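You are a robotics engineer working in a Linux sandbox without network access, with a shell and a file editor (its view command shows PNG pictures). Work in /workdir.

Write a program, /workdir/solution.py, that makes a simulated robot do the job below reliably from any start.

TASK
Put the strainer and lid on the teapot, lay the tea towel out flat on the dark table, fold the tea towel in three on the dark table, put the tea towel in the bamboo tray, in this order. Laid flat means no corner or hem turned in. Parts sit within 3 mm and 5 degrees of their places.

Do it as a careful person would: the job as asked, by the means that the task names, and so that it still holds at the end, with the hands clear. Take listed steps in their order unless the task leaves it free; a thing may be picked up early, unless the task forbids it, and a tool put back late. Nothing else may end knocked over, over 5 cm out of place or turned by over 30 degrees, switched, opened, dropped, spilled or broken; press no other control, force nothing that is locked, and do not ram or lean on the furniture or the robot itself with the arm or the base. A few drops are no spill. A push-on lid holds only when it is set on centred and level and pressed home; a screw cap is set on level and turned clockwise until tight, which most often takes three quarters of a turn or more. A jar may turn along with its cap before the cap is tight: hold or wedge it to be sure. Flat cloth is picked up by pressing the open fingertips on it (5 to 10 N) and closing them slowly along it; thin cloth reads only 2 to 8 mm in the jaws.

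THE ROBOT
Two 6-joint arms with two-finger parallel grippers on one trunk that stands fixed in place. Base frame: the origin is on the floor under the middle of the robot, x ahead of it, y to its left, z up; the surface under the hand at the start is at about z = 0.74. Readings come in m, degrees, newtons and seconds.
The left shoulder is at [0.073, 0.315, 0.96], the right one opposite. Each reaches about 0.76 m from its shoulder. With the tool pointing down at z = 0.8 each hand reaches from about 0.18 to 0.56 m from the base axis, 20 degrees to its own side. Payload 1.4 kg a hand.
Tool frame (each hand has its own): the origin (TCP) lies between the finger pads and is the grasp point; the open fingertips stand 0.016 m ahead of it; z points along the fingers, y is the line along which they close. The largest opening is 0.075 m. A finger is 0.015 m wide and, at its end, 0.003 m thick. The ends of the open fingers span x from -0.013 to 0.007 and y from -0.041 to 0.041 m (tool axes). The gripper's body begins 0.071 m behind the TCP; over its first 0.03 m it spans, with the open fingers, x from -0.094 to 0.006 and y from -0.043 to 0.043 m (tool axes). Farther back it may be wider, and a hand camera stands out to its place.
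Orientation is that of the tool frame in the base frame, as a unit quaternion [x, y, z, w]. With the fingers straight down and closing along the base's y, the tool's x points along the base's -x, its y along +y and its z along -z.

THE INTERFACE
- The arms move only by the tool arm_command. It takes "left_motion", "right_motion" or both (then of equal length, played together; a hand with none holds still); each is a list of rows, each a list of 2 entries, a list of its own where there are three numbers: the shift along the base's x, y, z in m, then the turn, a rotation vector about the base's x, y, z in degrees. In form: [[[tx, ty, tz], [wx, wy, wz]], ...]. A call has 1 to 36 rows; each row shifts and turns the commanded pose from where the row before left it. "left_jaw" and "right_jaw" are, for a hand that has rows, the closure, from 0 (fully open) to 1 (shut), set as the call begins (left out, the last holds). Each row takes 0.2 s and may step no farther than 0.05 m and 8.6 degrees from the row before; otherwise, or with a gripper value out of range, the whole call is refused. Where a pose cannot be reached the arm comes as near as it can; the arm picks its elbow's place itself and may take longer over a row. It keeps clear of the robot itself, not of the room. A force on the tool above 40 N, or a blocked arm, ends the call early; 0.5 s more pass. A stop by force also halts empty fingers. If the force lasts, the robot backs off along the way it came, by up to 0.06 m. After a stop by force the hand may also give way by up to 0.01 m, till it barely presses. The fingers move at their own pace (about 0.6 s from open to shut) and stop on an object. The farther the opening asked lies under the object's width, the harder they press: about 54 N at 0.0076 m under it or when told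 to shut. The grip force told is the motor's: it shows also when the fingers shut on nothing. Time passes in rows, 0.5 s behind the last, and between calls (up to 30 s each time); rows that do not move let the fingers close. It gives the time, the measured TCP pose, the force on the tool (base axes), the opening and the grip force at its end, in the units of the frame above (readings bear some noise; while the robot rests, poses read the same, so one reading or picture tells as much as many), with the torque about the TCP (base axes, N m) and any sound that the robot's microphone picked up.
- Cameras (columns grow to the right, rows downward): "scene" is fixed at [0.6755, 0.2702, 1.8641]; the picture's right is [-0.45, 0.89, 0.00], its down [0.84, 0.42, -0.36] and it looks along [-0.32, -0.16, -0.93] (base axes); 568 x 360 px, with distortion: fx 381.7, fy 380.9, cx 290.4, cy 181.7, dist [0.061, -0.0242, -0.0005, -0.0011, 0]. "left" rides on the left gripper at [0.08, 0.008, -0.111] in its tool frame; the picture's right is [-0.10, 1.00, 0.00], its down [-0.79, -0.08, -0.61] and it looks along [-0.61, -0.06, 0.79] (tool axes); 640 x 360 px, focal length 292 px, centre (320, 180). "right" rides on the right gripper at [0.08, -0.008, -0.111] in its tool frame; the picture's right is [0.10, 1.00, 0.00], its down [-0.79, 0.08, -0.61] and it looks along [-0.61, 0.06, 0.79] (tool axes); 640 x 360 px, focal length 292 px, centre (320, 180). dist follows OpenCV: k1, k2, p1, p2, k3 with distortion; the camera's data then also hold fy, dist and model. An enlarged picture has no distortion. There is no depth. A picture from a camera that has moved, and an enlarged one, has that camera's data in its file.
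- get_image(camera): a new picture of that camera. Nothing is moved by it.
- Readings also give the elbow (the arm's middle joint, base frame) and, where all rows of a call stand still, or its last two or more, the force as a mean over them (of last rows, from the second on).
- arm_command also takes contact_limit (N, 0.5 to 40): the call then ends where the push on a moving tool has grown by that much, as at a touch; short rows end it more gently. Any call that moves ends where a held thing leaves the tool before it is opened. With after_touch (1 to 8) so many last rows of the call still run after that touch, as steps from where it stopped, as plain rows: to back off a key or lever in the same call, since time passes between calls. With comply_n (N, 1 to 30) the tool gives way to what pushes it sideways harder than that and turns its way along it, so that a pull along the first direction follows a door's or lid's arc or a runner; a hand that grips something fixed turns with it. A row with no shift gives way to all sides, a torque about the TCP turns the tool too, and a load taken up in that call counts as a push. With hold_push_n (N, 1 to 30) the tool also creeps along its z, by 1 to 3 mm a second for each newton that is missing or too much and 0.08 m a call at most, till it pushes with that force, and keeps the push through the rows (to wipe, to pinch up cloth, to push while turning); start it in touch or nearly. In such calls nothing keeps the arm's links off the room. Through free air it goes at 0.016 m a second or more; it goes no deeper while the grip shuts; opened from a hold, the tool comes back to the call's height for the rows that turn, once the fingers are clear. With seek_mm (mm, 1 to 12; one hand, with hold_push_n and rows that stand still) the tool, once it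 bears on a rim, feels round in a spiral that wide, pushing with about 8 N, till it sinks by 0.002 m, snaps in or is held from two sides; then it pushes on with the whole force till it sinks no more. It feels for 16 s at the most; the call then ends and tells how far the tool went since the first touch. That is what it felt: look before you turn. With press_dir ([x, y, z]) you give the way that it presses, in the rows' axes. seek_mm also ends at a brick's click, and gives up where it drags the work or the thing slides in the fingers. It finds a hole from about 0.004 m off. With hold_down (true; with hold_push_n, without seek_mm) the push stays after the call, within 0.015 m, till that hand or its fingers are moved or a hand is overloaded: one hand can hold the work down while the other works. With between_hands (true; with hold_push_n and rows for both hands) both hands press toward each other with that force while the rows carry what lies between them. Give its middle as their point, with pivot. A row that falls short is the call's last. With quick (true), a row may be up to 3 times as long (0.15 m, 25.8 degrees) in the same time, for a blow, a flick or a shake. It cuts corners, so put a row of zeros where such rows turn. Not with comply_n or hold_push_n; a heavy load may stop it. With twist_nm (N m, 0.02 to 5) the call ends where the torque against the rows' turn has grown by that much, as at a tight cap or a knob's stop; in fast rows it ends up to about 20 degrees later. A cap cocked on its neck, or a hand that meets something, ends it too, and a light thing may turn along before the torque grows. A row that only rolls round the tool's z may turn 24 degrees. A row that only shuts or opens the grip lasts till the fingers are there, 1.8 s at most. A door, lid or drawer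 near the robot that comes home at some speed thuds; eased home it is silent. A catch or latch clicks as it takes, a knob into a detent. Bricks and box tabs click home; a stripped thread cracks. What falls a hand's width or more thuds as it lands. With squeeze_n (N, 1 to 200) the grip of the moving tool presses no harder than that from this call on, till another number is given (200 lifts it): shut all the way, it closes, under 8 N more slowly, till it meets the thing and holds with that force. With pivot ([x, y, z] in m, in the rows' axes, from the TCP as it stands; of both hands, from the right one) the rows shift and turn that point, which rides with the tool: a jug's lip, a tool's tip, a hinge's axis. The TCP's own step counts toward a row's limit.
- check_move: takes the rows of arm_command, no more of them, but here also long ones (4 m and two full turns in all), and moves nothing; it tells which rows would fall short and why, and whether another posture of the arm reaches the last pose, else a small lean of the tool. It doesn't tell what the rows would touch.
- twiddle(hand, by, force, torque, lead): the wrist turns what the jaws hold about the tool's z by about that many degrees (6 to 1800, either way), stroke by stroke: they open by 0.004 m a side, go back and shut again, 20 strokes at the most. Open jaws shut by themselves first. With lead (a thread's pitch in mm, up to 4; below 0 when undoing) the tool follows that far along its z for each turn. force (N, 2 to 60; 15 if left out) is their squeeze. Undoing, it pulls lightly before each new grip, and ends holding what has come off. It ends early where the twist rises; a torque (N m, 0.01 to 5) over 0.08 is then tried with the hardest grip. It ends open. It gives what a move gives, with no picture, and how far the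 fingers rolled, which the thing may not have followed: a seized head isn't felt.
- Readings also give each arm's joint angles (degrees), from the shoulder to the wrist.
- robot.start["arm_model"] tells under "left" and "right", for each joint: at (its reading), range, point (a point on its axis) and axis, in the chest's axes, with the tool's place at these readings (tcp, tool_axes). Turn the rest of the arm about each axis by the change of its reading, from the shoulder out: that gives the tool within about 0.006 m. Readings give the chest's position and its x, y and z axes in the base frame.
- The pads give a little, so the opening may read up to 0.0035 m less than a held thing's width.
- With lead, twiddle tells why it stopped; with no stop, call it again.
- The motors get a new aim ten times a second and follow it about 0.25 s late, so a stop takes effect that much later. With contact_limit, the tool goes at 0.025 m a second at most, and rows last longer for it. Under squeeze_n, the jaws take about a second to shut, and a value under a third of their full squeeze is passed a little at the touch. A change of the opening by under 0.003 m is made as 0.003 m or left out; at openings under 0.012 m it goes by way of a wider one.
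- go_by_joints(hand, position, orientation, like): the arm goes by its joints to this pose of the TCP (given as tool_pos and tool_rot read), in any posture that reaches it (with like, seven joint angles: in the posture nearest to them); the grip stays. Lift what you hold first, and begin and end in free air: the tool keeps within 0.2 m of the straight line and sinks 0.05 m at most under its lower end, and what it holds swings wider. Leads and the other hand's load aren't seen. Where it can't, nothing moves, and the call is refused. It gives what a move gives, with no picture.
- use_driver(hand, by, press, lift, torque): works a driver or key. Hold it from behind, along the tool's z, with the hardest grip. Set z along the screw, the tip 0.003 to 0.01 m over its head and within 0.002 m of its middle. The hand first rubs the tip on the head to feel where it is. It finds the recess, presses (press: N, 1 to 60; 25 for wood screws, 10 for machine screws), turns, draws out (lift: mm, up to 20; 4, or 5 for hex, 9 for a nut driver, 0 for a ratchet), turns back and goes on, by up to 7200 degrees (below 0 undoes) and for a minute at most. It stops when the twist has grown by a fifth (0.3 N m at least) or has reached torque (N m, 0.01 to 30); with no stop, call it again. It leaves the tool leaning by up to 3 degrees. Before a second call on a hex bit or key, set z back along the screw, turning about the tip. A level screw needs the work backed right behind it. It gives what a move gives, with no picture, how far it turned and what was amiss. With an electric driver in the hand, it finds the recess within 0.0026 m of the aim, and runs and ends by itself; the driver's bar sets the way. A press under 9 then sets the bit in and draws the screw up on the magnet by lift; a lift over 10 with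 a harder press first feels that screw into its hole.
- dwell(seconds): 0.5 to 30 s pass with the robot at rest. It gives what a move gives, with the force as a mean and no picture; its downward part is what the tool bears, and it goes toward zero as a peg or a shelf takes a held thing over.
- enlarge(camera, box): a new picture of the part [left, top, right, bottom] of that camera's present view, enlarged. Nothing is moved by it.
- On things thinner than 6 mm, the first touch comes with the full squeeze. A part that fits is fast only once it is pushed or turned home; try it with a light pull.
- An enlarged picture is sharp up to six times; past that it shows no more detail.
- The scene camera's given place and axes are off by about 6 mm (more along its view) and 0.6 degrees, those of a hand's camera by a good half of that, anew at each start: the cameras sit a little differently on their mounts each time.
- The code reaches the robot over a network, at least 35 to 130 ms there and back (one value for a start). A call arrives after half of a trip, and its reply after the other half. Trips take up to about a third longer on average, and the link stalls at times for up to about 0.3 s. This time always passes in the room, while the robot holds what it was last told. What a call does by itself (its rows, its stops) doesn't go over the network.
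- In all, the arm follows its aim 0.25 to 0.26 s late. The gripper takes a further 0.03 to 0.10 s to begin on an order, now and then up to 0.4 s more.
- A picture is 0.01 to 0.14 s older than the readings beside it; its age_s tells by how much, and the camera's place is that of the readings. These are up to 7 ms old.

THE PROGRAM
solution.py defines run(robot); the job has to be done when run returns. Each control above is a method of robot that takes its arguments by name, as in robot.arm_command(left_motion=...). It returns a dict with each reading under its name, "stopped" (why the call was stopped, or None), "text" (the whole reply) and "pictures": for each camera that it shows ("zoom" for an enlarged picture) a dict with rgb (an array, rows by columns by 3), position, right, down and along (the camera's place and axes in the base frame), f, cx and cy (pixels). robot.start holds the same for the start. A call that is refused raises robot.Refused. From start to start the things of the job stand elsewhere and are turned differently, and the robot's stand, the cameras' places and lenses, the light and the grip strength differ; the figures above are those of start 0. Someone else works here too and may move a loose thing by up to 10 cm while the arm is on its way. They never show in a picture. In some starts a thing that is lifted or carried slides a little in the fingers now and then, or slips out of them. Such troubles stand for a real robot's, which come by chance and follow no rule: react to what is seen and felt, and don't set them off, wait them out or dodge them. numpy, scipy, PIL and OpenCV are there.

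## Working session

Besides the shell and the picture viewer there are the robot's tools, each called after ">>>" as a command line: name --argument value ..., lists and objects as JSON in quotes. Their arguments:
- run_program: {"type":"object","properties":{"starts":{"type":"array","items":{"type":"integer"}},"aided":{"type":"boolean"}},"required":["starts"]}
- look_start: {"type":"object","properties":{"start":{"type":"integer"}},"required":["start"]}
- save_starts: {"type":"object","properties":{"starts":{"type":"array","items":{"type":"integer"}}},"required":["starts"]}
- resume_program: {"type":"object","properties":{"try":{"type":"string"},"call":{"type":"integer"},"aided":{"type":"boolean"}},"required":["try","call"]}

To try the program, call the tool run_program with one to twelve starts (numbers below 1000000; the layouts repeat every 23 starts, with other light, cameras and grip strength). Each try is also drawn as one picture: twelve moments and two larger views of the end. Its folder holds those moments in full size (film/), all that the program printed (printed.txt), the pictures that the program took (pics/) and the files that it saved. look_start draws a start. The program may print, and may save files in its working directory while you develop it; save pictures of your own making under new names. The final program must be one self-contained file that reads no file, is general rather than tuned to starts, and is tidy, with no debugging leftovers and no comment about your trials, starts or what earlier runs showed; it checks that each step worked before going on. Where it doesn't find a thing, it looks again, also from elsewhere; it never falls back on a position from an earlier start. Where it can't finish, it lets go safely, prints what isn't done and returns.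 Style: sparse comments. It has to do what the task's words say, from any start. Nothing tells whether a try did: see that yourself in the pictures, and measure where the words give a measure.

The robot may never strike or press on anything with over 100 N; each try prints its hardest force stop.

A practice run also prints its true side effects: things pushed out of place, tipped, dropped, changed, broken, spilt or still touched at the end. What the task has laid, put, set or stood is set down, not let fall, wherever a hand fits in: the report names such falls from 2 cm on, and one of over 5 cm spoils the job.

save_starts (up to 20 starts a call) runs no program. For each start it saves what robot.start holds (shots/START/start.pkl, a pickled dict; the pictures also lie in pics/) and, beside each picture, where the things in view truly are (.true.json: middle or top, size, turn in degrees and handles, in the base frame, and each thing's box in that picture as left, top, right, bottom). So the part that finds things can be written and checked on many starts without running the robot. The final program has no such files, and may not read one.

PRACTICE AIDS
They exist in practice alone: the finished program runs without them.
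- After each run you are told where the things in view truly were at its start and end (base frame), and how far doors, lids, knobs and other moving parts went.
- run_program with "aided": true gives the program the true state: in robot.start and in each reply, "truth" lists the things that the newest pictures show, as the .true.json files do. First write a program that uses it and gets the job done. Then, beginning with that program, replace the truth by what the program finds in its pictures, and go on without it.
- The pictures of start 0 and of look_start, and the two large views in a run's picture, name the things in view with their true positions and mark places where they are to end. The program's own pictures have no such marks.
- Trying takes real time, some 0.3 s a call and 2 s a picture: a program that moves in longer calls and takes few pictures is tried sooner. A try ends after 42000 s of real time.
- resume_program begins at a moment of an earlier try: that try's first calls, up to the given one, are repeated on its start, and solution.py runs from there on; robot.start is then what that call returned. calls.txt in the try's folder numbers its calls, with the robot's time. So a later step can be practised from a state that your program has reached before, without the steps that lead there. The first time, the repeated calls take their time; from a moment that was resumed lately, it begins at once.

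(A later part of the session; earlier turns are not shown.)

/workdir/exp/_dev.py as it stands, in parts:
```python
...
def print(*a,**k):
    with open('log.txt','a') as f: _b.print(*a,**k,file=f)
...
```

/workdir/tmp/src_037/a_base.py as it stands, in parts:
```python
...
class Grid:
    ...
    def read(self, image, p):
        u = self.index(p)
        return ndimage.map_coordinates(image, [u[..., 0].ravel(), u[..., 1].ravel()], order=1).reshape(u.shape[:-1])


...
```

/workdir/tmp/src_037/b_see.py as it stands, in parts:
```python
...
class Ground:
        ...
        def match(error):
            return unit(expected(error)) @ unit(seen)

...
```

```bash
cd /workdir && cat src/c_rig.py && cat exp/_dev.py exp/e21.py exp/_scoop.py build.py
```

```text
class Rig:
    """The robot, with hand poses and hand pictures in the scene camera's frame."""

    FINGERTIPS = np.array([[0.0055, -0.0404, TIP], [0.0055, 0.0404, TIP]])
    ASIDE = (62, 0.27), (72, 0.36), (10, 0.23)

    def __init__(self, robot):
        self.robot = robot
        self.state, self.latest, self.slipped = None, {}, set()
        self.take_in(robot.start)
        chest = np.array(robot.start["chest position"])
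        self.arms = {h: Arm(robot.start["arm_model"][h], chest) for h in HANDS}
        self.drift = {h: Drift(self.arms[h]) for h in HANDS}
        self.mount = {h: np.zeros(3) for h in HANDS}
        self.first = {name: (View(pic), self.latest.get(name)) for name, pic in robot.start["pictures"].items()}
        self.gains = {name: balance(view, name in HANDS) for name, (view, _) in self.first.items()}
        self.ground = Ground()
        self.aim = {h: self.reading(h) for h in HANDS}

    def take_in(self, reply):
        self.state = reply
        for h in HANDS:
            self.latest[h] = np.array(reply[h + "_tool_pos"]), Rotation.from_quat(reply[h + "_tool_rot"]).as_matrix()

    def call(self, name, **args):
        reply = getattr(self.robot, name)(**args)
        if "left_tool_pos" in reply:
            self.take_in(reply)
        return reply

    def reading(self, hand):
        return self.latest[hand]

    def pose(self, hand):
        pos, rot = self.reading(hand)
        error = self.drift[hand].predict(pos, rot)[0]
        return pos + error[3:] / 1000, turn(error[:3]) @ rot

    def pos(self, hand):
        return self.pose(hand)[0]

    def tip(self, hand):
        pos, rot = self.pose(hand)
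        return pos + TIP * rot[:, 2]

    def rot(self, hand):
        return self.pose(hand)[1]

    def as_read(self, hand, pos, rot):
        error = self.drift[hand].predict(pos, rot)[0]
        return pos - error[3:] / 1000, turn(-error[:3]) @ rot

    def width(self, hand):
        return self.state[hand + "_gripper_width"]

    def squeeze(self, hand):
        return self.state[hand + "_gripper_force"]

    def picture(self, camera, box=None):
        if box is None:
            view = View(self.call("get_image", camera=camera)["pictures"][camera])
        else:
            view = View(self.call("enlarge", camera=camera, box=[int(round(b)) for b in box])["pictures"]["zoom"])
        view.rgb = np.clip(view.rgb * self.gains[camera] + 0.5, 0, 255).astype(np.uint8)
        if camera in HANDS:
            first, (pos, rot) = self.first[camera]
            change = view.rot @ first.rot.T
            self.latest[camera] = view.pos + change @ (pos - first.pos), change @ rot
            view.pos = view.pos + change @ rot @ self.mount[camera]
        return view

    def placed(self, hand, view):
        pos, rot = self.reading(hand)
        return view.moved(self.drift[hand].predict(pos, rot)[0], pos)

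    def look(self, camera, box=None):
        view = self.picture(camera, box)
        return self.placed(camera, view) if camera in HANDS else view

    def close_up(self, camera, points):
        """An enlarged picture that just holds the given points."""
        whole, then = self.first[camera]
        if camera in HANDS:
            pos, rot = self.pose(camera)
            points = then[0] + ((points - pos) @ rot - self.mount[camera]) @ then[1].T
        px = whole.pixel(points).reshape(-1, 2)
        size = np.array(whole.rgb.shape[1::-1])
        half = size / 2 * np.clip((np.ptp(px, axis=0) / size).max(), 1 / 6, 1)
        middle = np.clip((px.min(0) + px.max(0)) / 2, half, size - half)
        return self.look(camera, np.r_[middle - half, middle + half])

    def learn(self, hand, view, pos, rot):
        mean, spread = self.drift[hand].predict(pos, rot)
        if found := self.ground.locate(view, pos, mean, spread * 2):
            self.drift[hand].add(pos, rot, *found)

    def sight(self, hand):
        """A hand picture that also refines where the hand is."""
        view = self.picture(hand)
        self.learn(hand, view, *self.reading(hand))
        return self.placed(hand, view)

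    def fit_mount(self, hand, shots):
        tips = fingertips([view for view, _, _ in shots])
        if tips is None:
            return False
        view, pos, rot = shots[0]

        def residual(shift):
            return np.r_[(view.pixel(pos + (self.FINGERTIPS - shift / 1000) @ rot.T) - tips).ravel(), shift / 4]

        fit = optimize.least_squares(residual, np.zeros(3))
        if abs(fit.fun).max() > 3:
            return False
        self.mount[hand] = self.mount[hand] + fit.x / 1000
        for view, _, rot in shots:
            view.pos = view.pos + rot @ fit.x / 1000
        return True

    def settle(self, hands=HANDS):
        """For hands at rest in free air: the next move starts from where they have got to."""
        self.aim.update({h: self.reading(h) for h in hands})

    def send(self, rows, jaws=None, **options):
        """Plays rows of any number; returns why they were stopped, if they were."""
        self.slipped -= set(jaws or ())
        for first in range(0, len(next(iter(rows.values()))), 36):
            args = {h + "_motion": [[np.round(t, 5).tolist(), np.round(w, 3).tolist()]
                                    for t, w in r[first:first + 36]] for h, r in rows.items()}
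            args.update({h + "_jaw": float(j) for h, j in (jaws or {}).items()})
            reply = self.call("arm_command", **args, **options)
            stopped = reply["stopped"] or ("fell short" if "out of reach" in reply["text"] else None)
            if stopped:
                self.slipped |= {h for h in HANDS if f"({h} hand): the held thing left" in stopped}
                self.settle(rows)
                return stopped
            for h, r in rows.items():
                for t, w in r[first:first + 36]:
                    self.aim[h] = self.aim[h][0] + t, turn(w) @ self.aim[h][1]
        return None

    def move(self, paths, step=0.048, swing=8.4, ease=1, jaws=None, **options):
        """Takes each hand through its poses (position, rotation), the hands in step, gaining and losing speed over ease rows."""
        keys = {h: [self.aim[h]] + [self.as_read(h, *pose) for pose in path] for h, path in paths.items()}
        places = {h: np.array([pos for pos, _ in k]) for h, k in keys.items()}
        turns = {h: Rotation.from_matrix([rot for _, rot in k]) for h, k in keys.items()}
        legs = np.max([np.maximum(norm(np.diff(places[h], axis=0)) / step,
                                  np.degrees((turns[h][1:] * turns[h][:-1].inv()).magnitude()) / swing) for h in keys], 0)
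        clock = np.r_[0, np.cumsum(legs + 1e-6)]
        pace = np.cumsum(np.convolve(np.ones(int(np.ceil(clock[-1]))), np.ones(ease)))
        ticks = np.r_[0, pace / pace[-1] * clock[-1]]
        rows = {}
        for h in keys:
            spots = np.stack([np.interp(ticks, clock, c) for c in places[h].T], 1)
            rots = Slerp(clock, turns[h])(ticks)
            rows[h] = list(zip(np.diff(spots, axis=0), (rots[1:] * rots[:-1].inv()).as_rotvec(degrees=True)))
        return self.send(rows, jaws, **options)

    def shift(self, shifts, step=0.02, **options):
        n = max(1, int(np.ceil(max(norm(by) for by in shifts.values()) / step)))
        return self.send({h: [(np.array(by) / n, np.zeros(3))] * n for h, by in shifts.items()}, **options)

    def jaws(self, closure, rows=1, **options):
        return self.send({h: [(np.zeros(3), np.zeros(3))] * rows for h in closure}, closure, **options)

    def polar(self, hand, angle, radius, z, lean=0.0):
        """A pose by its bearing (outward is positive) and distance from the arm's foot."""
        yaw = angle if hand == "left" else -angle
        return at(self.arms[hand].base + radius * heading(yaw), z), tool(yaw, lean)

    def rise(self, way=0):
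        """Takes both hands aside, above anything on the table, to one of several places."""
        self.move({h: [self.polar(h, *self.ASIDE[way % 3], 0.98)] for h in HANDS})

    def calibrate(self):
        """Finds each hand camera's place from its fingertips, and each hand's from the table's grain."""
        for x in (0.35, 0.6):
            for y in (-0.35, 0.0, 0.35):
                self.ground.add(self.close_up("scene", Grid([x - 0.14, y - 0.18], [x + 0.28, y + 0.36], 0.02).points()[:15, :19]))
        shots = {h: [] for h in HANDS}
        for angle, radius, z in ((10, 0.3, 0.97), (-10, 0.36, 0.93), (-25, 0.42, 0.9)):
            self.move({h: [self.polar(h, angle, radius, z)] for h in HANDS}, jaws=dict.fromkeys(HANDS, 0))
            for h in HANDS:
                shots[h].append((self.picture(h), *self.reading(h)))
        for h in HANDS:
            self.fit_mount(h, shots[h])
            for shot in shots[h]:
                self.learn(h, *shot)

Rig.force=lambda s,h:np.array(s.state.get(h+'_mean force') or s.state[h+'_wrist_force'])
import time as _time, json as _json, pickle as _pk, builtins as _b
np.set_printoptions(precision=4, suppress=True, linewidth=200)
_T0=_time.time(); _LOG=[]; _RIG=[]
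def print(*a,**k):
    with open('log.txt','a') as f: _b.print(*a,**k,file=f)
def truth(rig,name,reply=None):
    for t in (reply or rig.state).get('truth',[]):
        if t['name']==name: return t
def keep(rig,tag,view,**extra):
    _LOG.append(dict(tag=tag,view=dict(view.__dict__),t=rig.state['t'],call=rig.calls,**extra)); return view
def dump(robot): _pk.dump(dict(log=_LOG,start={k:v for k,v in robot.start.items() if k!='pictures'}),open('log.pkl','wb'))
def rep(rig,tag,hands=HANDS):
    s=rig.state
    print(f"[{tag}] t={s['t']} {(s['stopped'] or '')[:70]}", *[f"| {h[0]}: {rig.tip(h).round(3)} F={rig.force(h).round(0)} w={rig.width(h)*1000:.1f}" for h in hands])
def tow(t):
    if t: print('    truth',np.round(t['own_corners'],3).tolist(),'open',t['lies_open'],'top',t['top_z'])
_call=Rig.call
def _counted(self,name,**a):
    self.calls=getattr(self,'calls',0)+1
    if not _RIG: _RIG.append(self)
    t0=self.state['t']; r=_call(self,name,**a); self.last=r
    if name=='arm_command':
        with open('moves.txt','a') as f:
            hs=[h for h in HANDS if h+'_motion' in a]
            _b.print(self.calls,f"t={r['t']:.0f} n={len(a[hs[0]+'_motion'])}",*[f"| {h[0]} tip={self.tip(h).round(3)} lag={((self.aim[h][0]+np.sum([x[0] for x in a[h+'_motion']],0)-self.reading(h)[0])*1000).round(0)} z={self.rot(h)[:,2].round(1)} F={self.force(h).round(0)} w={self.width(h)*1000:.1f}/{r[h+'_gripper_force']:.0f}" for h in hs],'STOP '+r['stopped'] if r['stopped'] else '',*['!!'+l for l in r['text'].split('\n') if 'out of reach' in l or 'leant' in l or 'thud' in l],file=f)
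    return r
Rig.call=_counted
def _snap(T,tag):
    rig=T.rig; p=np.mean([rig.tip(h) for h in T.grips],0)
    pts=np.array([[p[0]+a,p[1]+b,z] for a in(-.15,.15) for b in(-.22,.22) for z in(TABLE,p[2])])
    keep(rig,'~'+tag,rig.close_up('scene',pts)); rep(rig,tag,list(T.grips))
    if tag in('low','pinched'): hand_pics(T,tag)
Towel.snap=_snap
_look=Towel.look
def _klook(T):
    cu=T.rig.close_up; rig=T.rig
    def f(*a):
        v=cu(*a)
        if a[0]!='scene': return v
        keep(rig,'held' if T.grips else 'look',v,truth=truth(rig,'tea towel',rig.last),room={k:v for k,v in T.room.__dict__.items() if k!='cloth'}); return v
    rig.close_up=f
    try: s=_look(T)
    finally: del rig.close_up
    if s:
        fl=s.flat(); print(f"LOOK {sum(e['tag']=='look' for e in _LOG)-1}{'h' if T.grips else ''} t={rig.state['t']:.0f} real={_time.time()-_T0:.0f} call={rig.calls} area={s.area:.3f} box={np.round(s.box()[2:],3)} flat={fl}",'ready' if s.area>.11 and T.lies_ready(s) else ''); tow([e for e in _LOG if 'room' in e][-1]['truth'])
    return s
Towel.look=_klook
def _trace(cls,name,after=None,show=lambda r:r):
    f=getattr(cls,name)
    def g(self,*a,**k):
        n=len(_LOG)
        try: r=f(self,*a,**k)
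        except Mishap:
            print('  ',name,'MISHAP t',self.rig.state['t']); raise
        print('  ',name,'->',show(r),'t',self.rig.state['t'])
        if cls is Towel and name not in('choose','stretch','pinch','spread'):
            for e in [e for e in _LOG[:n] if e['tag']=='look'][-1:]: e['did']=e.get('did','')+name+' '
        if after: after(self,r)
        return r
    setattr(cls,name,g)
def _note(T,pick): _last()['pick']={h:tuple(c) for h,c in pick.items()}
_trace(Towel,'choose',_note,lambda r:{h[0]:(c.tip.round(2),round(float(c.trust),2),c.flat) for h,c in r.items()})
_trace(Towel,'stretch',show=lambda r:round(r,3))
for _n in ('lay_flat','lay','trail_out','fold','stow','put_down'): _trace(Towel,_n)
_jaws=Rig.jaws
def _kjaws(rig,c,**k):
    z0={h:(rig.tip(h)[2],rig.force(h)[2],np.degrees(np.arccos(-rig.rot(h)[2,2])),rig.width(h)) for h in c}
    r=_jaws(rig,c,**k)
    for h in c:
        if c[h]==1: print('    SHUT',h[0],'z=%.3f F=%.0f lean=%.0f open=%.0f'%(*z0[h][:3],z0[h][3]*1000),'w=%.1f'%(rig.width(h)*1000),getattr(rig,'kind',{}).get(h,''))
    return r
Rig.jaws=_kjaws
_rng=np.random.default_rng(int(_time.time()*1e3)%100000)
def _last(): return ([e for e in _LOG if e['tag']=='look'] or [{}])[-1]
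def _variant(T,name,options):
    k=int(_rng.integers(len(options))); _last().setdefault('variant',{})[name]=k; print('    VARIANT',name,k); return options[k]
Towel.variant=_variant
_press=Towel.press
def _kpress(T,spots,*a):
    T.rig.kind={}
    for h,s in spots.items():
        c=T.corners[h]; kind=(round(float(norm(s[0]-c.tip))*1000),round(float(np.degrees(np.arccos(min(1,abs(s[1]@c.inward)))))),s[2],bool(c.flat))
        T.rig.kind[h]=kind; _last().setdefault('kinds',{}).setdefault(h,[]).append(kind)
    return _press(T,spots,*a)
Towel.press=_kpress
def hand_pics(T,tag):
    for h in T.grips: keep(T.rig,'hand'+tag,T.rig.look(h,[160,90,480,270]),hand=h)
_find=Round.find
def _kfind(self,view,middle,*a,least=0.38,**k):
    r=_find(self,view,middle,*a,least=-1,**k); n=[x for x in ('POT','BELLY','FLANGE','STRAINER','LID','FALLEN_STRAINER','FALLEN_LID') if globals()[x] is self][0]
    print('      find',n,((r.middle-middle)*1000).round(1),np.degrees(r.axis[:2]).round(1),round(r.share,2),'' if r.share>least else 'NONE')
    if _RIG and r.share<least+.05 and sum(e['tag']==n for e in _LOG)<12: keep(_RIG[0],n,view,middle=middle,args=(a,k))
    return r if r.share>least else None
Round.find=_kfind
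def tr(rig,tag):
    if 'truth' in rig.robot.start:
        r=rig.call('get_image',camera='scene')
        print('   TEA',tag,'t',rig.state['t'],*[(t['name'][-4:],t['centre'],t['tilt']) for t in r.get('truth',[]) if t['name'] in('teapot','tea strainer','teapot lid')])
for _n in ('take','align','insert','move_aside','locate','set_upright','put_down','still_closed','check'): _trace(Teapot,_n)
_trace(Teapot,'swing',show=lambda r:(r[1][:,2].round(2),r[2].round(2),r[3][:,2].round(2)))
_trace(Teapot,'set_down',lambda K,r:tr(K.rig,'down'))
_poses=Round.poses
def _kposes(self,view,guesses,*a):
    r=_poses(self,view,guesses,*a); print('      poses',[(round(f.share,2),f.middle.round(3),f.axis.round(2)) for f in r[:2]])
    if _RIG and sum(e['tag']=='poses' for e in _LOG)<14: keep(_RIG[0],'poses',view,fits=[tuple(f) for f in r],lid=self is FALLEN_LID,truth=_RIG[0].last.get('truth'))
    return r
Round.poses=_kposes
_trace(Teapot,'put_on',lambda K,r:tr(K.rig,'put'))
_trace(Teapot,'survey',lambda K,r:(print('    ',K.room.parts,K.room.pot),tr(K.rig,'survey')))
_run=run
def guarded(f):
    def run(robot):
        import traceback
        try: f(robot)
        except BaseException: print(traceback.format_exc())
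        finally: dump(robot)
    return run
def limit(seconds):
    f=Towel.finish; Towel.finish=lambda T,s:f(T,seconds-T.rig.state['t'])
def go_on(seconds):
    """dev only: bounded teapot time, then the towel anyway"""
    loc=Teapot.locate; cl=Teapot.close
    def l(K,*a):
        if K.rig.state['t']>seconds and len(K.placed)<2: raise Failure('teapot time')
        return loc(K,*a)
    def c(K):
        try: cl(K)
        except Failure as e:
            print('TEAPOT FAILED',e); K.put_down(); K.rig.jaws({'left':0},squeeze_n=200); K.still_closed=lambda:True
    Teapot.locate=l; Teapot.close=c
limit(620); go_on(260)
for _n in ('lay_end','lay_peaks','scoop','turn_over'): _trace(Towel,_n)
_lp=Towel.lay_peaks
def _klp(T,span,top): print('    TOP',top); return _lp(T,span,top)
Towel.lay_peaks=_klp
_wid=widened
def widened(v,o,s):
    w=_wid(v,o,s); keep(_RIG[0],'peek',o); e=_last(); e['cut']=e['view']; e['view']=dict(w.__dict__); print('    PEEK'); return w
run=guarded(_run)

SCOOPS=[(45,45,1,1),(45,45,3,3),(25,45,2,2),(58,58,2,2),(33,33,3,1),(15,35,2,2)]
def try_scoop(T,end,axis,k):
    rig,hand=T.rig,'right'; t0,t1,f0,f1=SCOOPS[k]
    level,gap=tool(bearing(axis)-90),T.room.off_tray(end)
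    back,tilt=np.interp(gap,[0.015,0.03],[0.007,0.014]),min(t0,np.interp(gap,[0.02,0.052,.07],[20,45,58]))
    def pose(along,z,tilt,force=0):
        rot=turn(at(-tilt*left_of(axis),0))@level
        pos=at(end+along*axis,TABLE+z)+rot@[0,0.033*np.sign(rot[2,1]),-TIP]
        return pos-rig.arms[hand].give(pos,rot,force*UP),rot
    pos,rot=pose(-back,0.09,tilt)
    if not T.planner.travel({hand:(pos+TIP*rot[:,2],rot)},jaws={hand:0.2}): print('SCOOP',k,'unreachable'); return
    rig.sight(hand); rig.move({hand:[pose(-back,0.026,tilt)]},step=0.04); rig.settle([hand])
    rig.move({hand:[pose(-back,0,tilt),pose(-back,-0.006,tilt,f0)]},step=0.008); F0=rig.force(hand)[2]; p0=rig.tip(hand)
    mid=t0 if t0<=tilt else max(tilt,32)
    r=rig.move({hand:[pose(0.005,-0.006,mid,f0),pose(0.035,-0.006,t1,f0)]},step=0.005,swing=3,hold_push_n=f1,press_dir=[0,0,-1])
    rig.settle([hand]); F1=rig.force(hand)[2]; p1=rig.tip(hand); rig.jaws({hand:1},rows=2)
    print('SCOOP',k,'w=%.1f'%(rig.width(hand)*1000),'gap %.0f tilt %.0f F %.0f %.0f went %.0f'%(gap*1000,tilt,F0,F1,(p1-p0)[:2]@axis*1000),'STOP' if r else '')
    keep(rig,'handscoop',rig.look(hand,[160,90,480,270]),k=k,w=rig.width(hand))
    T.slide_out(axis,0.035+back/2,0.2)
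def scoop_tests(T,ks):
    for k in ks:
        shape=T.find()
        if not T.folded(shape): return
        middle,axis,length,_=shape.box(); axis=axis*np.sign(axis[1]); try_scoop(T,middle-axis*length/2,axis,k)
import sys,glob
files=sorted(glob.glob('src/*.py'))+(['exp/_dev.py']+sys.argv[1:] if len(sys.argv)>1 else [])
open('solution.py','w').write(''.join(open(f).read() for f in files))
compile(open('solution.py').read(),'solution.py','exec')
```

```bash
cd /workdir && cat src/d_room.py
```

```text
class Room:
    """What stands on the table, as the scene camera shows it."""

    RIM = TABLE + 0.022
    POT_TOP = TABLE + 0.076

    def __init__(self):
        self.near = self.far = self.ends = None
        self.tray = self.pot = None
        self.pot_axis = np.array([1.0, 0.0])
        self.loose, self.parts, self.suspects, self.pot_top = {"strainer", "lid"}, {}, {}, self.POT_TOP
        self.cloth = np.zeros((0, 2))

    def survey(self, view):
        """Finds the table, the tray and the tea things; returns their names."""
        grid = Grid([0.0, -1.0], [1.1, 1.0], 0.002)
        colours = Colours(view.rgb)

        def flat(image, z):
            return view.sample(image.astype(np.float32), grid.points(z))

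        def parts(mask, z, least):
            return blobs(flat(mask, z) > 0.5, least / grid.cell ** 2)

        core = (flat(colours.wood, TABLE) > 0.99) & (abs(grid.points()[..., :2] - [0.53, 0]) < [0.2, 0.45]).all(-1)
        warm, leafy = (np.median(flat(image, TABLE)[core]) for image in (colours.warm, colours.leafy))
        for top in parts(morph(colours.wood & (colours.leafy < leafy + 0.035) | colours.bamboo, cv2.MORPH_OPEN, 2), TABLE, 0.15)[:1]:
            near, far, ys = (grid.low[k] + grid.cell * np.nonzero(top.sum(1 - k) > share * top.sum(1 - k).max())[0]
                             for k, share in ((0, 0.55), (0, 0.25), (1, 0.4)))
            self.near, self.far, self.ends = near[0], np.clip(far[-1], near[0] + 0.575, near[0] + 0.6), ys[[0, -1]]
        if self.near is None:
            return []
        seen = {}
        for tray in parts(morph(colours.bamboo, cv2.MORPH_CLOSE, 2), self.RIM - 0.006, 0.07)[:1]:
            middle, size, angle = cv2.minAreaRect(grid.place(np.argwhere(tray)).astype(np.float32))
            axis = heading(angle if size[0] > size[1] else angle + 90)
            seen["tray"], self.tray = middle, (np.array(middle), axis * np.sign(axis[0]), np.array([max(size), min(size)]) / 2)
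        green = morph(colours.leafy > leafy + 0.11, cv2.MORPH_CLOSE, 1) & (colours.warm < warm - 0.12) & (colours.light > 3.2)
        self.suspects = {"strainer": [], "lid": []}
        for name, z, radii in (("pot", 0.045, (0.042, 0.065)), ("lid", 0.015, (0.016, 0.036))):
            widest = radii[0]
            for blob in parts(green, TABLE + z, 0.001):
                blob = ndimage.binary_fill_holes(morph(blob, cv2.MORPH_CLOSE, 4))
                depth = cv2.distanceTransform(blob.astype(np.uint8), cv2.DIST_L2, 5) * grid.cell
                if name == "lid" and self.pot is not None:
                    depth = depth * (norm(grid.points()[..., :2] - self.pot) > 0.07)
                middle = grid.place(np.argwhere(depth >= 0.85 * depth.max()).mean(0))
                if widest < depth.max() < radii[1] and self.on_table(middle) > -0.01:
                    seen[name], widest = middle, depth.max()
                    if name == "pot":
                        spread = grid.place(np.argwhere(blob)) - middle
                        self.pot, self.pot_axis = middle, np.linalg.eigh(spread.T @ spread)[1][:, 1]
                    else:
                        self.suspects[name].insert(0, middle)
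        grey = flat((colours.warm < warm - 0.15) & ~morph(green, cv2.MORPH_OPEN, 1), TABLE + 0.06)
        cloth = flat(morph(colours.blue, cv2.MORPH_OPEN, 1), TABLE + 0.06)
        self.cloth = grid.place(np.argwhere(flat(morph(colours.blue, cv2.MORPH_OPEN, 1), TABLE + 0.01) > 0.5))
        light = flat(np.log(view.rgb.mean(2) + 1), TABLE + 0.06)
        r = norm(np.indices((61, 61)).T - 30) * grid.cell

        def mean(image, low, high):
            ring = np.float32((r > low) & (r < high))
            return cv2.filter2D(image, -1, ring / ring.sum())

        flange = np.clip(mean(light, 0.023, 0.028) - mean(light, 0.014, 0.02), 0, 0.3) / 0.3
        score = mean(grey, 0.01, 0.028) * (0.85 + 0.3 * flange) - 0.3 * mean(grey, 0.033, 0.044) - mean(grey, 0.044, 0.06)
        score = (score - 3 * mean(cloth, 0, 0.028)) * (self.on_table(grid.points()) > -0.01)
        while score.max() > 0.25 and len(self.suspects["strainer"]) < 4:
            place = grid.place(np.unravel_index(score.argmax(), score.shape))
            score[norm(grid.points()[..., :2] - place) < 0.05] = 0
            self.suspects["strainer"].append(place)
            seen.setdefault("strainer", place)
        self.parts = {name: at(seen[name], TABLE + top) for name, top in (("strainer", 0.06), ("lid", 0.035))
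                      if name in seen and name in self.loose}
        return list(seen)

    def lift(self, name):
        self.loose.discard(name)
        self.parts.pop(name, None)

    def on_table(self, p):
        """Level distance inward from the table's nearest edge."""
        return np.min([p[..., 0] - self.near, self.far - p[..., 0], p[..., 1] - self.ends[0], self.ends[1] - p[..., 1]], 0)

    def off_tray(self, p):
        """Level distance from the tray's rim, below zero inside it."""
        middle, axis, half = self.tray
        d = abs((p[..., :2] - middle) @ np.array([axis, left_of(axis)]).T) - half
        return norm(np.maximum(d, 0)) + np.minimum(d.max(-1), 0)

    def solids(self):
        """Upright cylinders (middle, radius, top) round the tea things."""
        pot = [(self.pot, 0.053, self.POT_TOP + 0.005), (self.pot, 0.032, self.pot_top)]
        pot += [(self.pot + s * self.pot_axis * 0.072, 0.025, self.POT_TOP) for s in (1, -1)]
        return pot + [(p[:2], 0.033, p[2]) for p in self.parts.values()]

    def off_things(self, p):
        return np.min([norm(p[..., :2] - middle) - radius for middle, radius, _ in self.solids()], 0)

    def free(self, p):
        """Level distance from anything on the table, and from its edge."""
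        return min(self.on_table(p), self.off_things(p), self.off_tray(p), norm(self.cloth - p[:2]).min(initial=1) - 0.015)

    def clearance(self, p):
        """Distance of points from the table, the wall behind it, the robot's stand and the things."""
        x, y, z = np.moveaxis(p, -1, 0)
        columns = [(norm(p[..., :2] - middle) - radius, top) for middle, radius, top in self.solids()]
        columns += [(abs(self.off_tray(p) + 0.003) - 0.003, self.RIM), (np.maximum(x - 0.13, abs(y) - 0.4), 0.92)]
        gaps = [np.hypot(np.maximum(d, 0), np.maximum(z - top, 0)) + np.minimum(np.maximum(d, z - top), 0)
                for d, top in columns]
        return np.min(gaps + [z - TABLE, self.far - x], 0)


class Planner:
    """Chooses how a hand is turned along a path of its fingertips."""

    BODY = np.array([[x, y, -0.082, 0.012] for x in (-0.085, -0.044, -0.003) for y in (-0.04, 0.04)]
                    + [[-0.02, y, -0.035, 0.012] for y in (-0.025, 0.025)]
                    + [[0.085, 0, -0.115, 0.025], [0.035, 0, -0.13, 0.015]]
                    + [[-0.044, 0, z, 0.04] for z in (-0.125, -0.175)])
    TRANSIT = 0.93

    def __init__(self, rig, room):
        self.rig, self.room = rig, room
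        self.angles = np.array([(yaw, lean) for yaw in range(-180, 180, 5) for lean in (-36, -24, -12, 0, 10, 20, 30, 38)])
        self.level = np.array([tool(yaw, lean) for yaw, lean in self.angles])
        tilts = [turn(tilt * at(heading(side - 90), 0)) for tilt in range(10, 130, 10)
                 for side in (0, 12, -12, 25, -25, 50, -50, 90, -90, 135, -135, 180) if tilt < 100 or abs(side) < 30]
        spins = [turn([0, 0, s * spin]) for spin in (0, 15, 30, 45, 65, 90, 120, 150) for s in (1, -1)][1:]
        self.changes = np.array([tilt @ spin for tilt in [np.eye(3)] + tilts for spin in spins])

    def strain(self, hand, tip, rots, other=None):
        """Joint angles, and a cost that is over one where limits, things or the other hand are in the way."""
        arm = self.rig.arms[hand]
        pos = tip - TIP * rots[..., 2]
        error = self.rig.drift[hand].predict(tip, tool(bearing(tip[:2] - arm.base), 20))[0]
        q, margin = arm.margin(pos - error[3:] / 1000, turn(-error[:3]) @ rots)
        body = pos[..., None, :] + self.BODY[:, :3] @ np.swapaxes(rots, -1, -2)
        gap = (self.room.clearance(body) - self.BODY[:, 3]).min(-1)
        cost = over(-margin, -9, 7) + over(-gap, -0.018, 0.012) + over(-gap, -0.009, 0.002)
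        if other is not None:
            side = (body - (tip + other) / 2) @ unit((tip - other) * [1, 1, 0]) - self.BODY[:, 3]
            apart = self.off_arm(OTHER[hand], other, body) - self.BODY[:, 3]
            cost = cost + over(-side.min(-1), -0.02, 0.012) + over(-side[..., -1], -0.08, 0.012) + over(-apart.min(-1), -0.11, 0.015)
        return q, cost

    def off_arm(self, hand, tip, p):
        """Level distance of points from an arm that reaches to a tip."""
        base = self.rig.arms[hand].base
        line, p = tip[..., :2] - base, p[..., :2] - base
        return norm(p - np.clip(dot(p, line) / dot(line, line), 0, 1)[..., None] * line)

    def grips(self, spots):
        """Turns for pinches at (place, closing direction, closure), clear of things and of each other; and their cost."""
        rots, total = {}, 0
        for hand, (spot, closing, _) in spots.items():
            other = at(spots[OTHER[hand]][0], TABLE) if len(spots) == 2 else None
            askew = abs(wrap(2 * (self.angles[:, 0] + 90 - bearing(closing)))) / 2
            (q, low), (_, high) = (self.strain(hand, at(spot, z), self.level, other) for z in (TABLE, TABLE + 0.06))
            fingers = at(spot, 0) + self.level @ [0, 1, 0] * np.linspace(-0.022, 0.022, 5)[:, None, None]
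            rim = over(-abs(self.room.off_tray(fingers) + 0.003).min(0), -0.021, 0.003)
            things = over(-self.room.off_things(fingers).min(0), -0.02, 0.004)
            roll = (q[:, 5] / 200) ** 2 + over(abs(q[:, 5]), 90, 12)
            cost = (askew / 30) ** 2 + (self.angles[:, 1] / 45) ** 2 + roll + 2 * (low + high) + rim + things
            rots[hand], total = self.level[cost.argmin()], total + cost.min()
        return rots, total

    def choices(self, hand, tip, wish, other, exact=False):
        """Turns of a hand at a tip, with their joint angles and a cost that grows away from the wished turn."""
        outward = turn([0, 0, bearing(tip[:2] - self.rig.arms[hand].base)])
        rots = wish[None] if exact else outward @ self.changes @ outward.T @ wish
        q, cost = self.strain(hand, tip, rots, other)
        return rots, q, 4 * cost + 0.5 * (3 - np.einsum("nij,ij->n", rots, wish))

    def route(self, hand, tips, wishes, others, exact):
        """Poses through the tips that work the wrist little and keep near the wished turns."""
        best, joints, back = np.zeros(1), self.rig.arms[hand].solve(*self.rig.reading(hand))[0][None], []
        for k, (tip, wish, other) in enumerate(zip(tips, wishes, others)):
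            rots, q, cost = self.choices(hand, tip, wish, other, exact and k == len(tips) - 1)
            keep = np.argsort(cost)[:500]
            total = best[:, None] + (((joints[:, None] - q[keep]) / 45) ** 2).sum(-1) + cost[keep]
            best, joints = total.min(0), q[keep]
            back.append((rots[keep], total.argmin(0)))
        path, k = [], best.argmin()
        for tip, (rots, previous) in zip(tips[::-1], back[::-1]):
            path.append((tip - TIP * rots[k][:, 2], rots[k]))
            k = previous[k]
        return path[::-1]

    def paths(self, tips, ends, exact=False):
        """Poses that take the fingertips through their points while the hands turn toward the given ends."""
        tips = {h: np.r_[[self.rig.tip(h)], points] for h, points in tips.items()}
        legs = np.max([norm(np.diff(points, axis=0)) for points in tips.values()], 0)
        knots = np.concatenate([k + np.arange(1, n + 1) / n for k, n in enumerate(np.ceil(legs / 0.09 + 1e-6))])
        share = np.interp(knots, range(len(legs) + 1), np.r_[0, np.cumsum(legs + 1e-6)])
        tips = {h: np.stack([np.interp(knots, range(len(points)), c) for c in points.T], 1) for h, points in tips.items()}
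        paths = {}
        for h, points in tips.items():
            start = self.rig.rot(h)
            change = turn_of(ends[h] @ start.T)
            wishes = [turn(change * s) @ start for s in share / share[-1]]
            paths[h] = self.route(h, points, wishes, tips.get(OTHER[h], [None] * len(points)), exact)
        return paths

    def follow(self, tips, ends, exact=False, **options):
        return self.rig.move(self.paths(tips, ends, exact), **options)

    def travel(self, goals, **options):
        """Brings hands over the things on the table to poses given as (fingertips, turn); False if one doesn't get there."""
        tips = {}
        for h, (tip, _) in goals.items():
            here = self.rig.tip(h)
            far = norm(tip[:2] - here[:2]) > 0.03
            tips[h] = [at(p, max(p[2], self.TRANSIT)) if far else p for p in (here, tip)] + [tip]
        self.follow(tips, {h: rot for h, (_, rot) in goals.items()}, exact=True, **options)
        self.rig.settle(goals)
        return all(norm(self.rig.tip(h) - tip) < 0.035 for h, (tip, _) in goals.items())

    def park(self, hands=HANDS, way=0):
        """Takes hands out of the scene camera's way, to one of several places."""
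        goals = {h: self.rig.polar(h, *Rig.ASIDE[way % 3], 0.97) for h in hands}
        goals = {h: goal for h, goal in goals.items() if norm(goal[0] - self.rig.tip(h)) > 0.04}
        if goals:
            self.travel(goals)
```

```bash
cd /workdir && cat > t100.py <<'EOF'
import sys,glob,re
# compact story of each run: step letters with area / flat
for run in sys.argv[1:]:
  for d in sorted(glob.glob(f'runs/{run}_start*')):
    try: L=open(d+'/log.txt').read().split('\n')
    except: continue
    out=[];cur=''
    for l in L:
        m=re.match(r'LOOK (\d+) t=(\d+).*area=([\d.]+) box=\[ *([\d.]+) +([\d.]+) *\](.*)',l)
        if m:
            out.append(cur);cur=''
            a=float(m[3]); fl='flat=True' in m[6]
            out.append(f"[{m[1]}]" *(a>.11 or a<.05 and .265<float(m[4])<.325 and float(m[5])<.17)+f"{a*1000:.0f}"+('F' if fl else '')+('n' if a>.11 and 'ready' not in m[6] else ''))
            last=m[2]
            continue
        m=re.match(r' +(\w+) (->|MISHAP) ?(\S*)',l)
        if m:
            k=dict(lay_flat='A',lay_end='S',lay_peaks='D',trail_out='t',fold='FOLD',stow='STOW',put_down='!',turn_over='O',lay='.',scoop='s').get(m[1],'')
            if m[1]=='scoop' and m[3]=='False': k='x'
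            if m[2]=='MISHAP' and k: k=k+'?'
            cur+=k
    out.append(cur)
    s=' '.join(o.replace('.t','t').replace('.D','D').replace('.','L') or '-' for o in out[1:])
    print(d[-3:],s,'| t',last, 'DONE' if any(l.startswith('Done') for l in L) else '')
EOF
python3 t100.py 031 032
```

```text
322 [0]21 t 58 D 51 L 110 S 62 - 60 A [6]121 S 66 !!! | t 455 
323 20 t 40 L [2]117n D 69 D 66 S 64 A [6]121 FOLD [7]44 sSTOW!! | t 462 
325 [0]22 t 55 D 65 D 68 L 54 D 74 D 62 A [7]122 FOLD [8]44 sSTOW [9]41 - | t 439 DONE
326 21 t 40 L 86 D 65 D 70 A [5]119 S 69 A [7]118 - [8]118 S 65 A [10]116 S!! | t 471 
328 21 t 47 L 94 A 95 L 96 S 66 A [6]120 FOLD [7]44 sSTOW [8]43 - | t 339 DONE
330 [0]22 t 50 D 64 D 58 D 61 L 52 t 38 - 38 - 38 t 48 D 74 t 55 t!! | t 458 
334 [0]25 t 43 D 66 t 48 D 50 L 70 t 56 D 65 D 69 S 63 A!! | t 464 
335 [0]22 t 46 L 75 D 57 D 44 A [5]121 FOLD?! 105 A [7]123 S 69 A [9]123 FOLD [10]45 sSTOW [11]45 - | t 468 DONE
337 [0]22 t 44 D 65 A [3]123 S 73 A [5]123 S 73 A [7]118 S 62 A [9]122 S 68 A!! | t 460 
339 21 t 37 S 36 D 77 D 54 L 109 D 65 L 85 L 71 A 90 L!! | t 449 
342 [0]21 t 46 D 69 t 55 L [4]119n t 54 D 65 D 66 t 45 L 88 D 65 D 68 t!! | t 452 
343 [0]24 t 30 t 41 D 59 D 62 L 40 t 55 t 64 D 61 L [9]117n D 65 S 60 A!! | t 457 
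322 [0]21 t 61 D 60 A [3]123 FOLD [4]42 sSTOW [5]44 - | t 260 DONE
323 20 t 51 D 64 S?t! 50 L 77 D 66 A 97 t 60 D 68 A [9]120 FOLD [10]38 S 65 S 63 A [13]120 S 65 S!! | t 614 
325 [0]22 t 61 D 67 A [3]119 S 66 A [5]122 S 67 A [7]123 S 67 A [9]123 S 57 A [11]123 S 59 A [13]122 S 60 A!! | t 587 
326 21 t 56 D 61 t! 50 D 69 A [5]118 S 49 A [7]116 S 54 D 71 D 67 S 63 A [12]121 FOLD [13]44 sSTOW [14]42 - | t 586 DONE
334 [0]25 t 52 ! 54 t 60 D 67 t! 54 D 60 A [7]120 S 67 A [9]122 - [10]120 S 59 D 58 A 106 S 60 A!! | t 595 
337 [0]22 t 50 D 62 L 94 - 106 S 66 A [6]122 S 64 t! 39 D 79 A!! | t 609 
351 21 t 42 D 68 A [3]119 S 60 A [5]120 S 64 A [7]120 FOLD [8]117 FOLD [9]43 sSTOW 46 t 42 D 44 D 45 D 47 A [15]114 S!! | t 586 
353 [0]22 t 56 D 67 A [3]122 FOLD [4]41 sSTOW [5]41 - | t 242 DONE
356 [0]21 t 46 D 60 A [3]121 FOLD [4]44 sSTOW [5]41 - | t 256 DONE
362 21 t 38 D 65 A 93 t 71 D 70 L 75 t 40 D 45 D 48 A 104 S 60 D 70 D 65 !! | t 590 
365 [0]21 t 54 D 64 t! 37 D 65 A [5]114n t 36 D 58 A 105 t 57 D 62 A 109 S 71 S 69 A [14]125n S!! | t 622 
366 [0]25 t 44 D 55 D 67 S 65 A [5]120 S 67 S 63 - 63 A [9]120 FOLD [10]42 xSTOW [11]42 xSTOW [12]40 sSTOW [13]38 - | t 457 DONE
```

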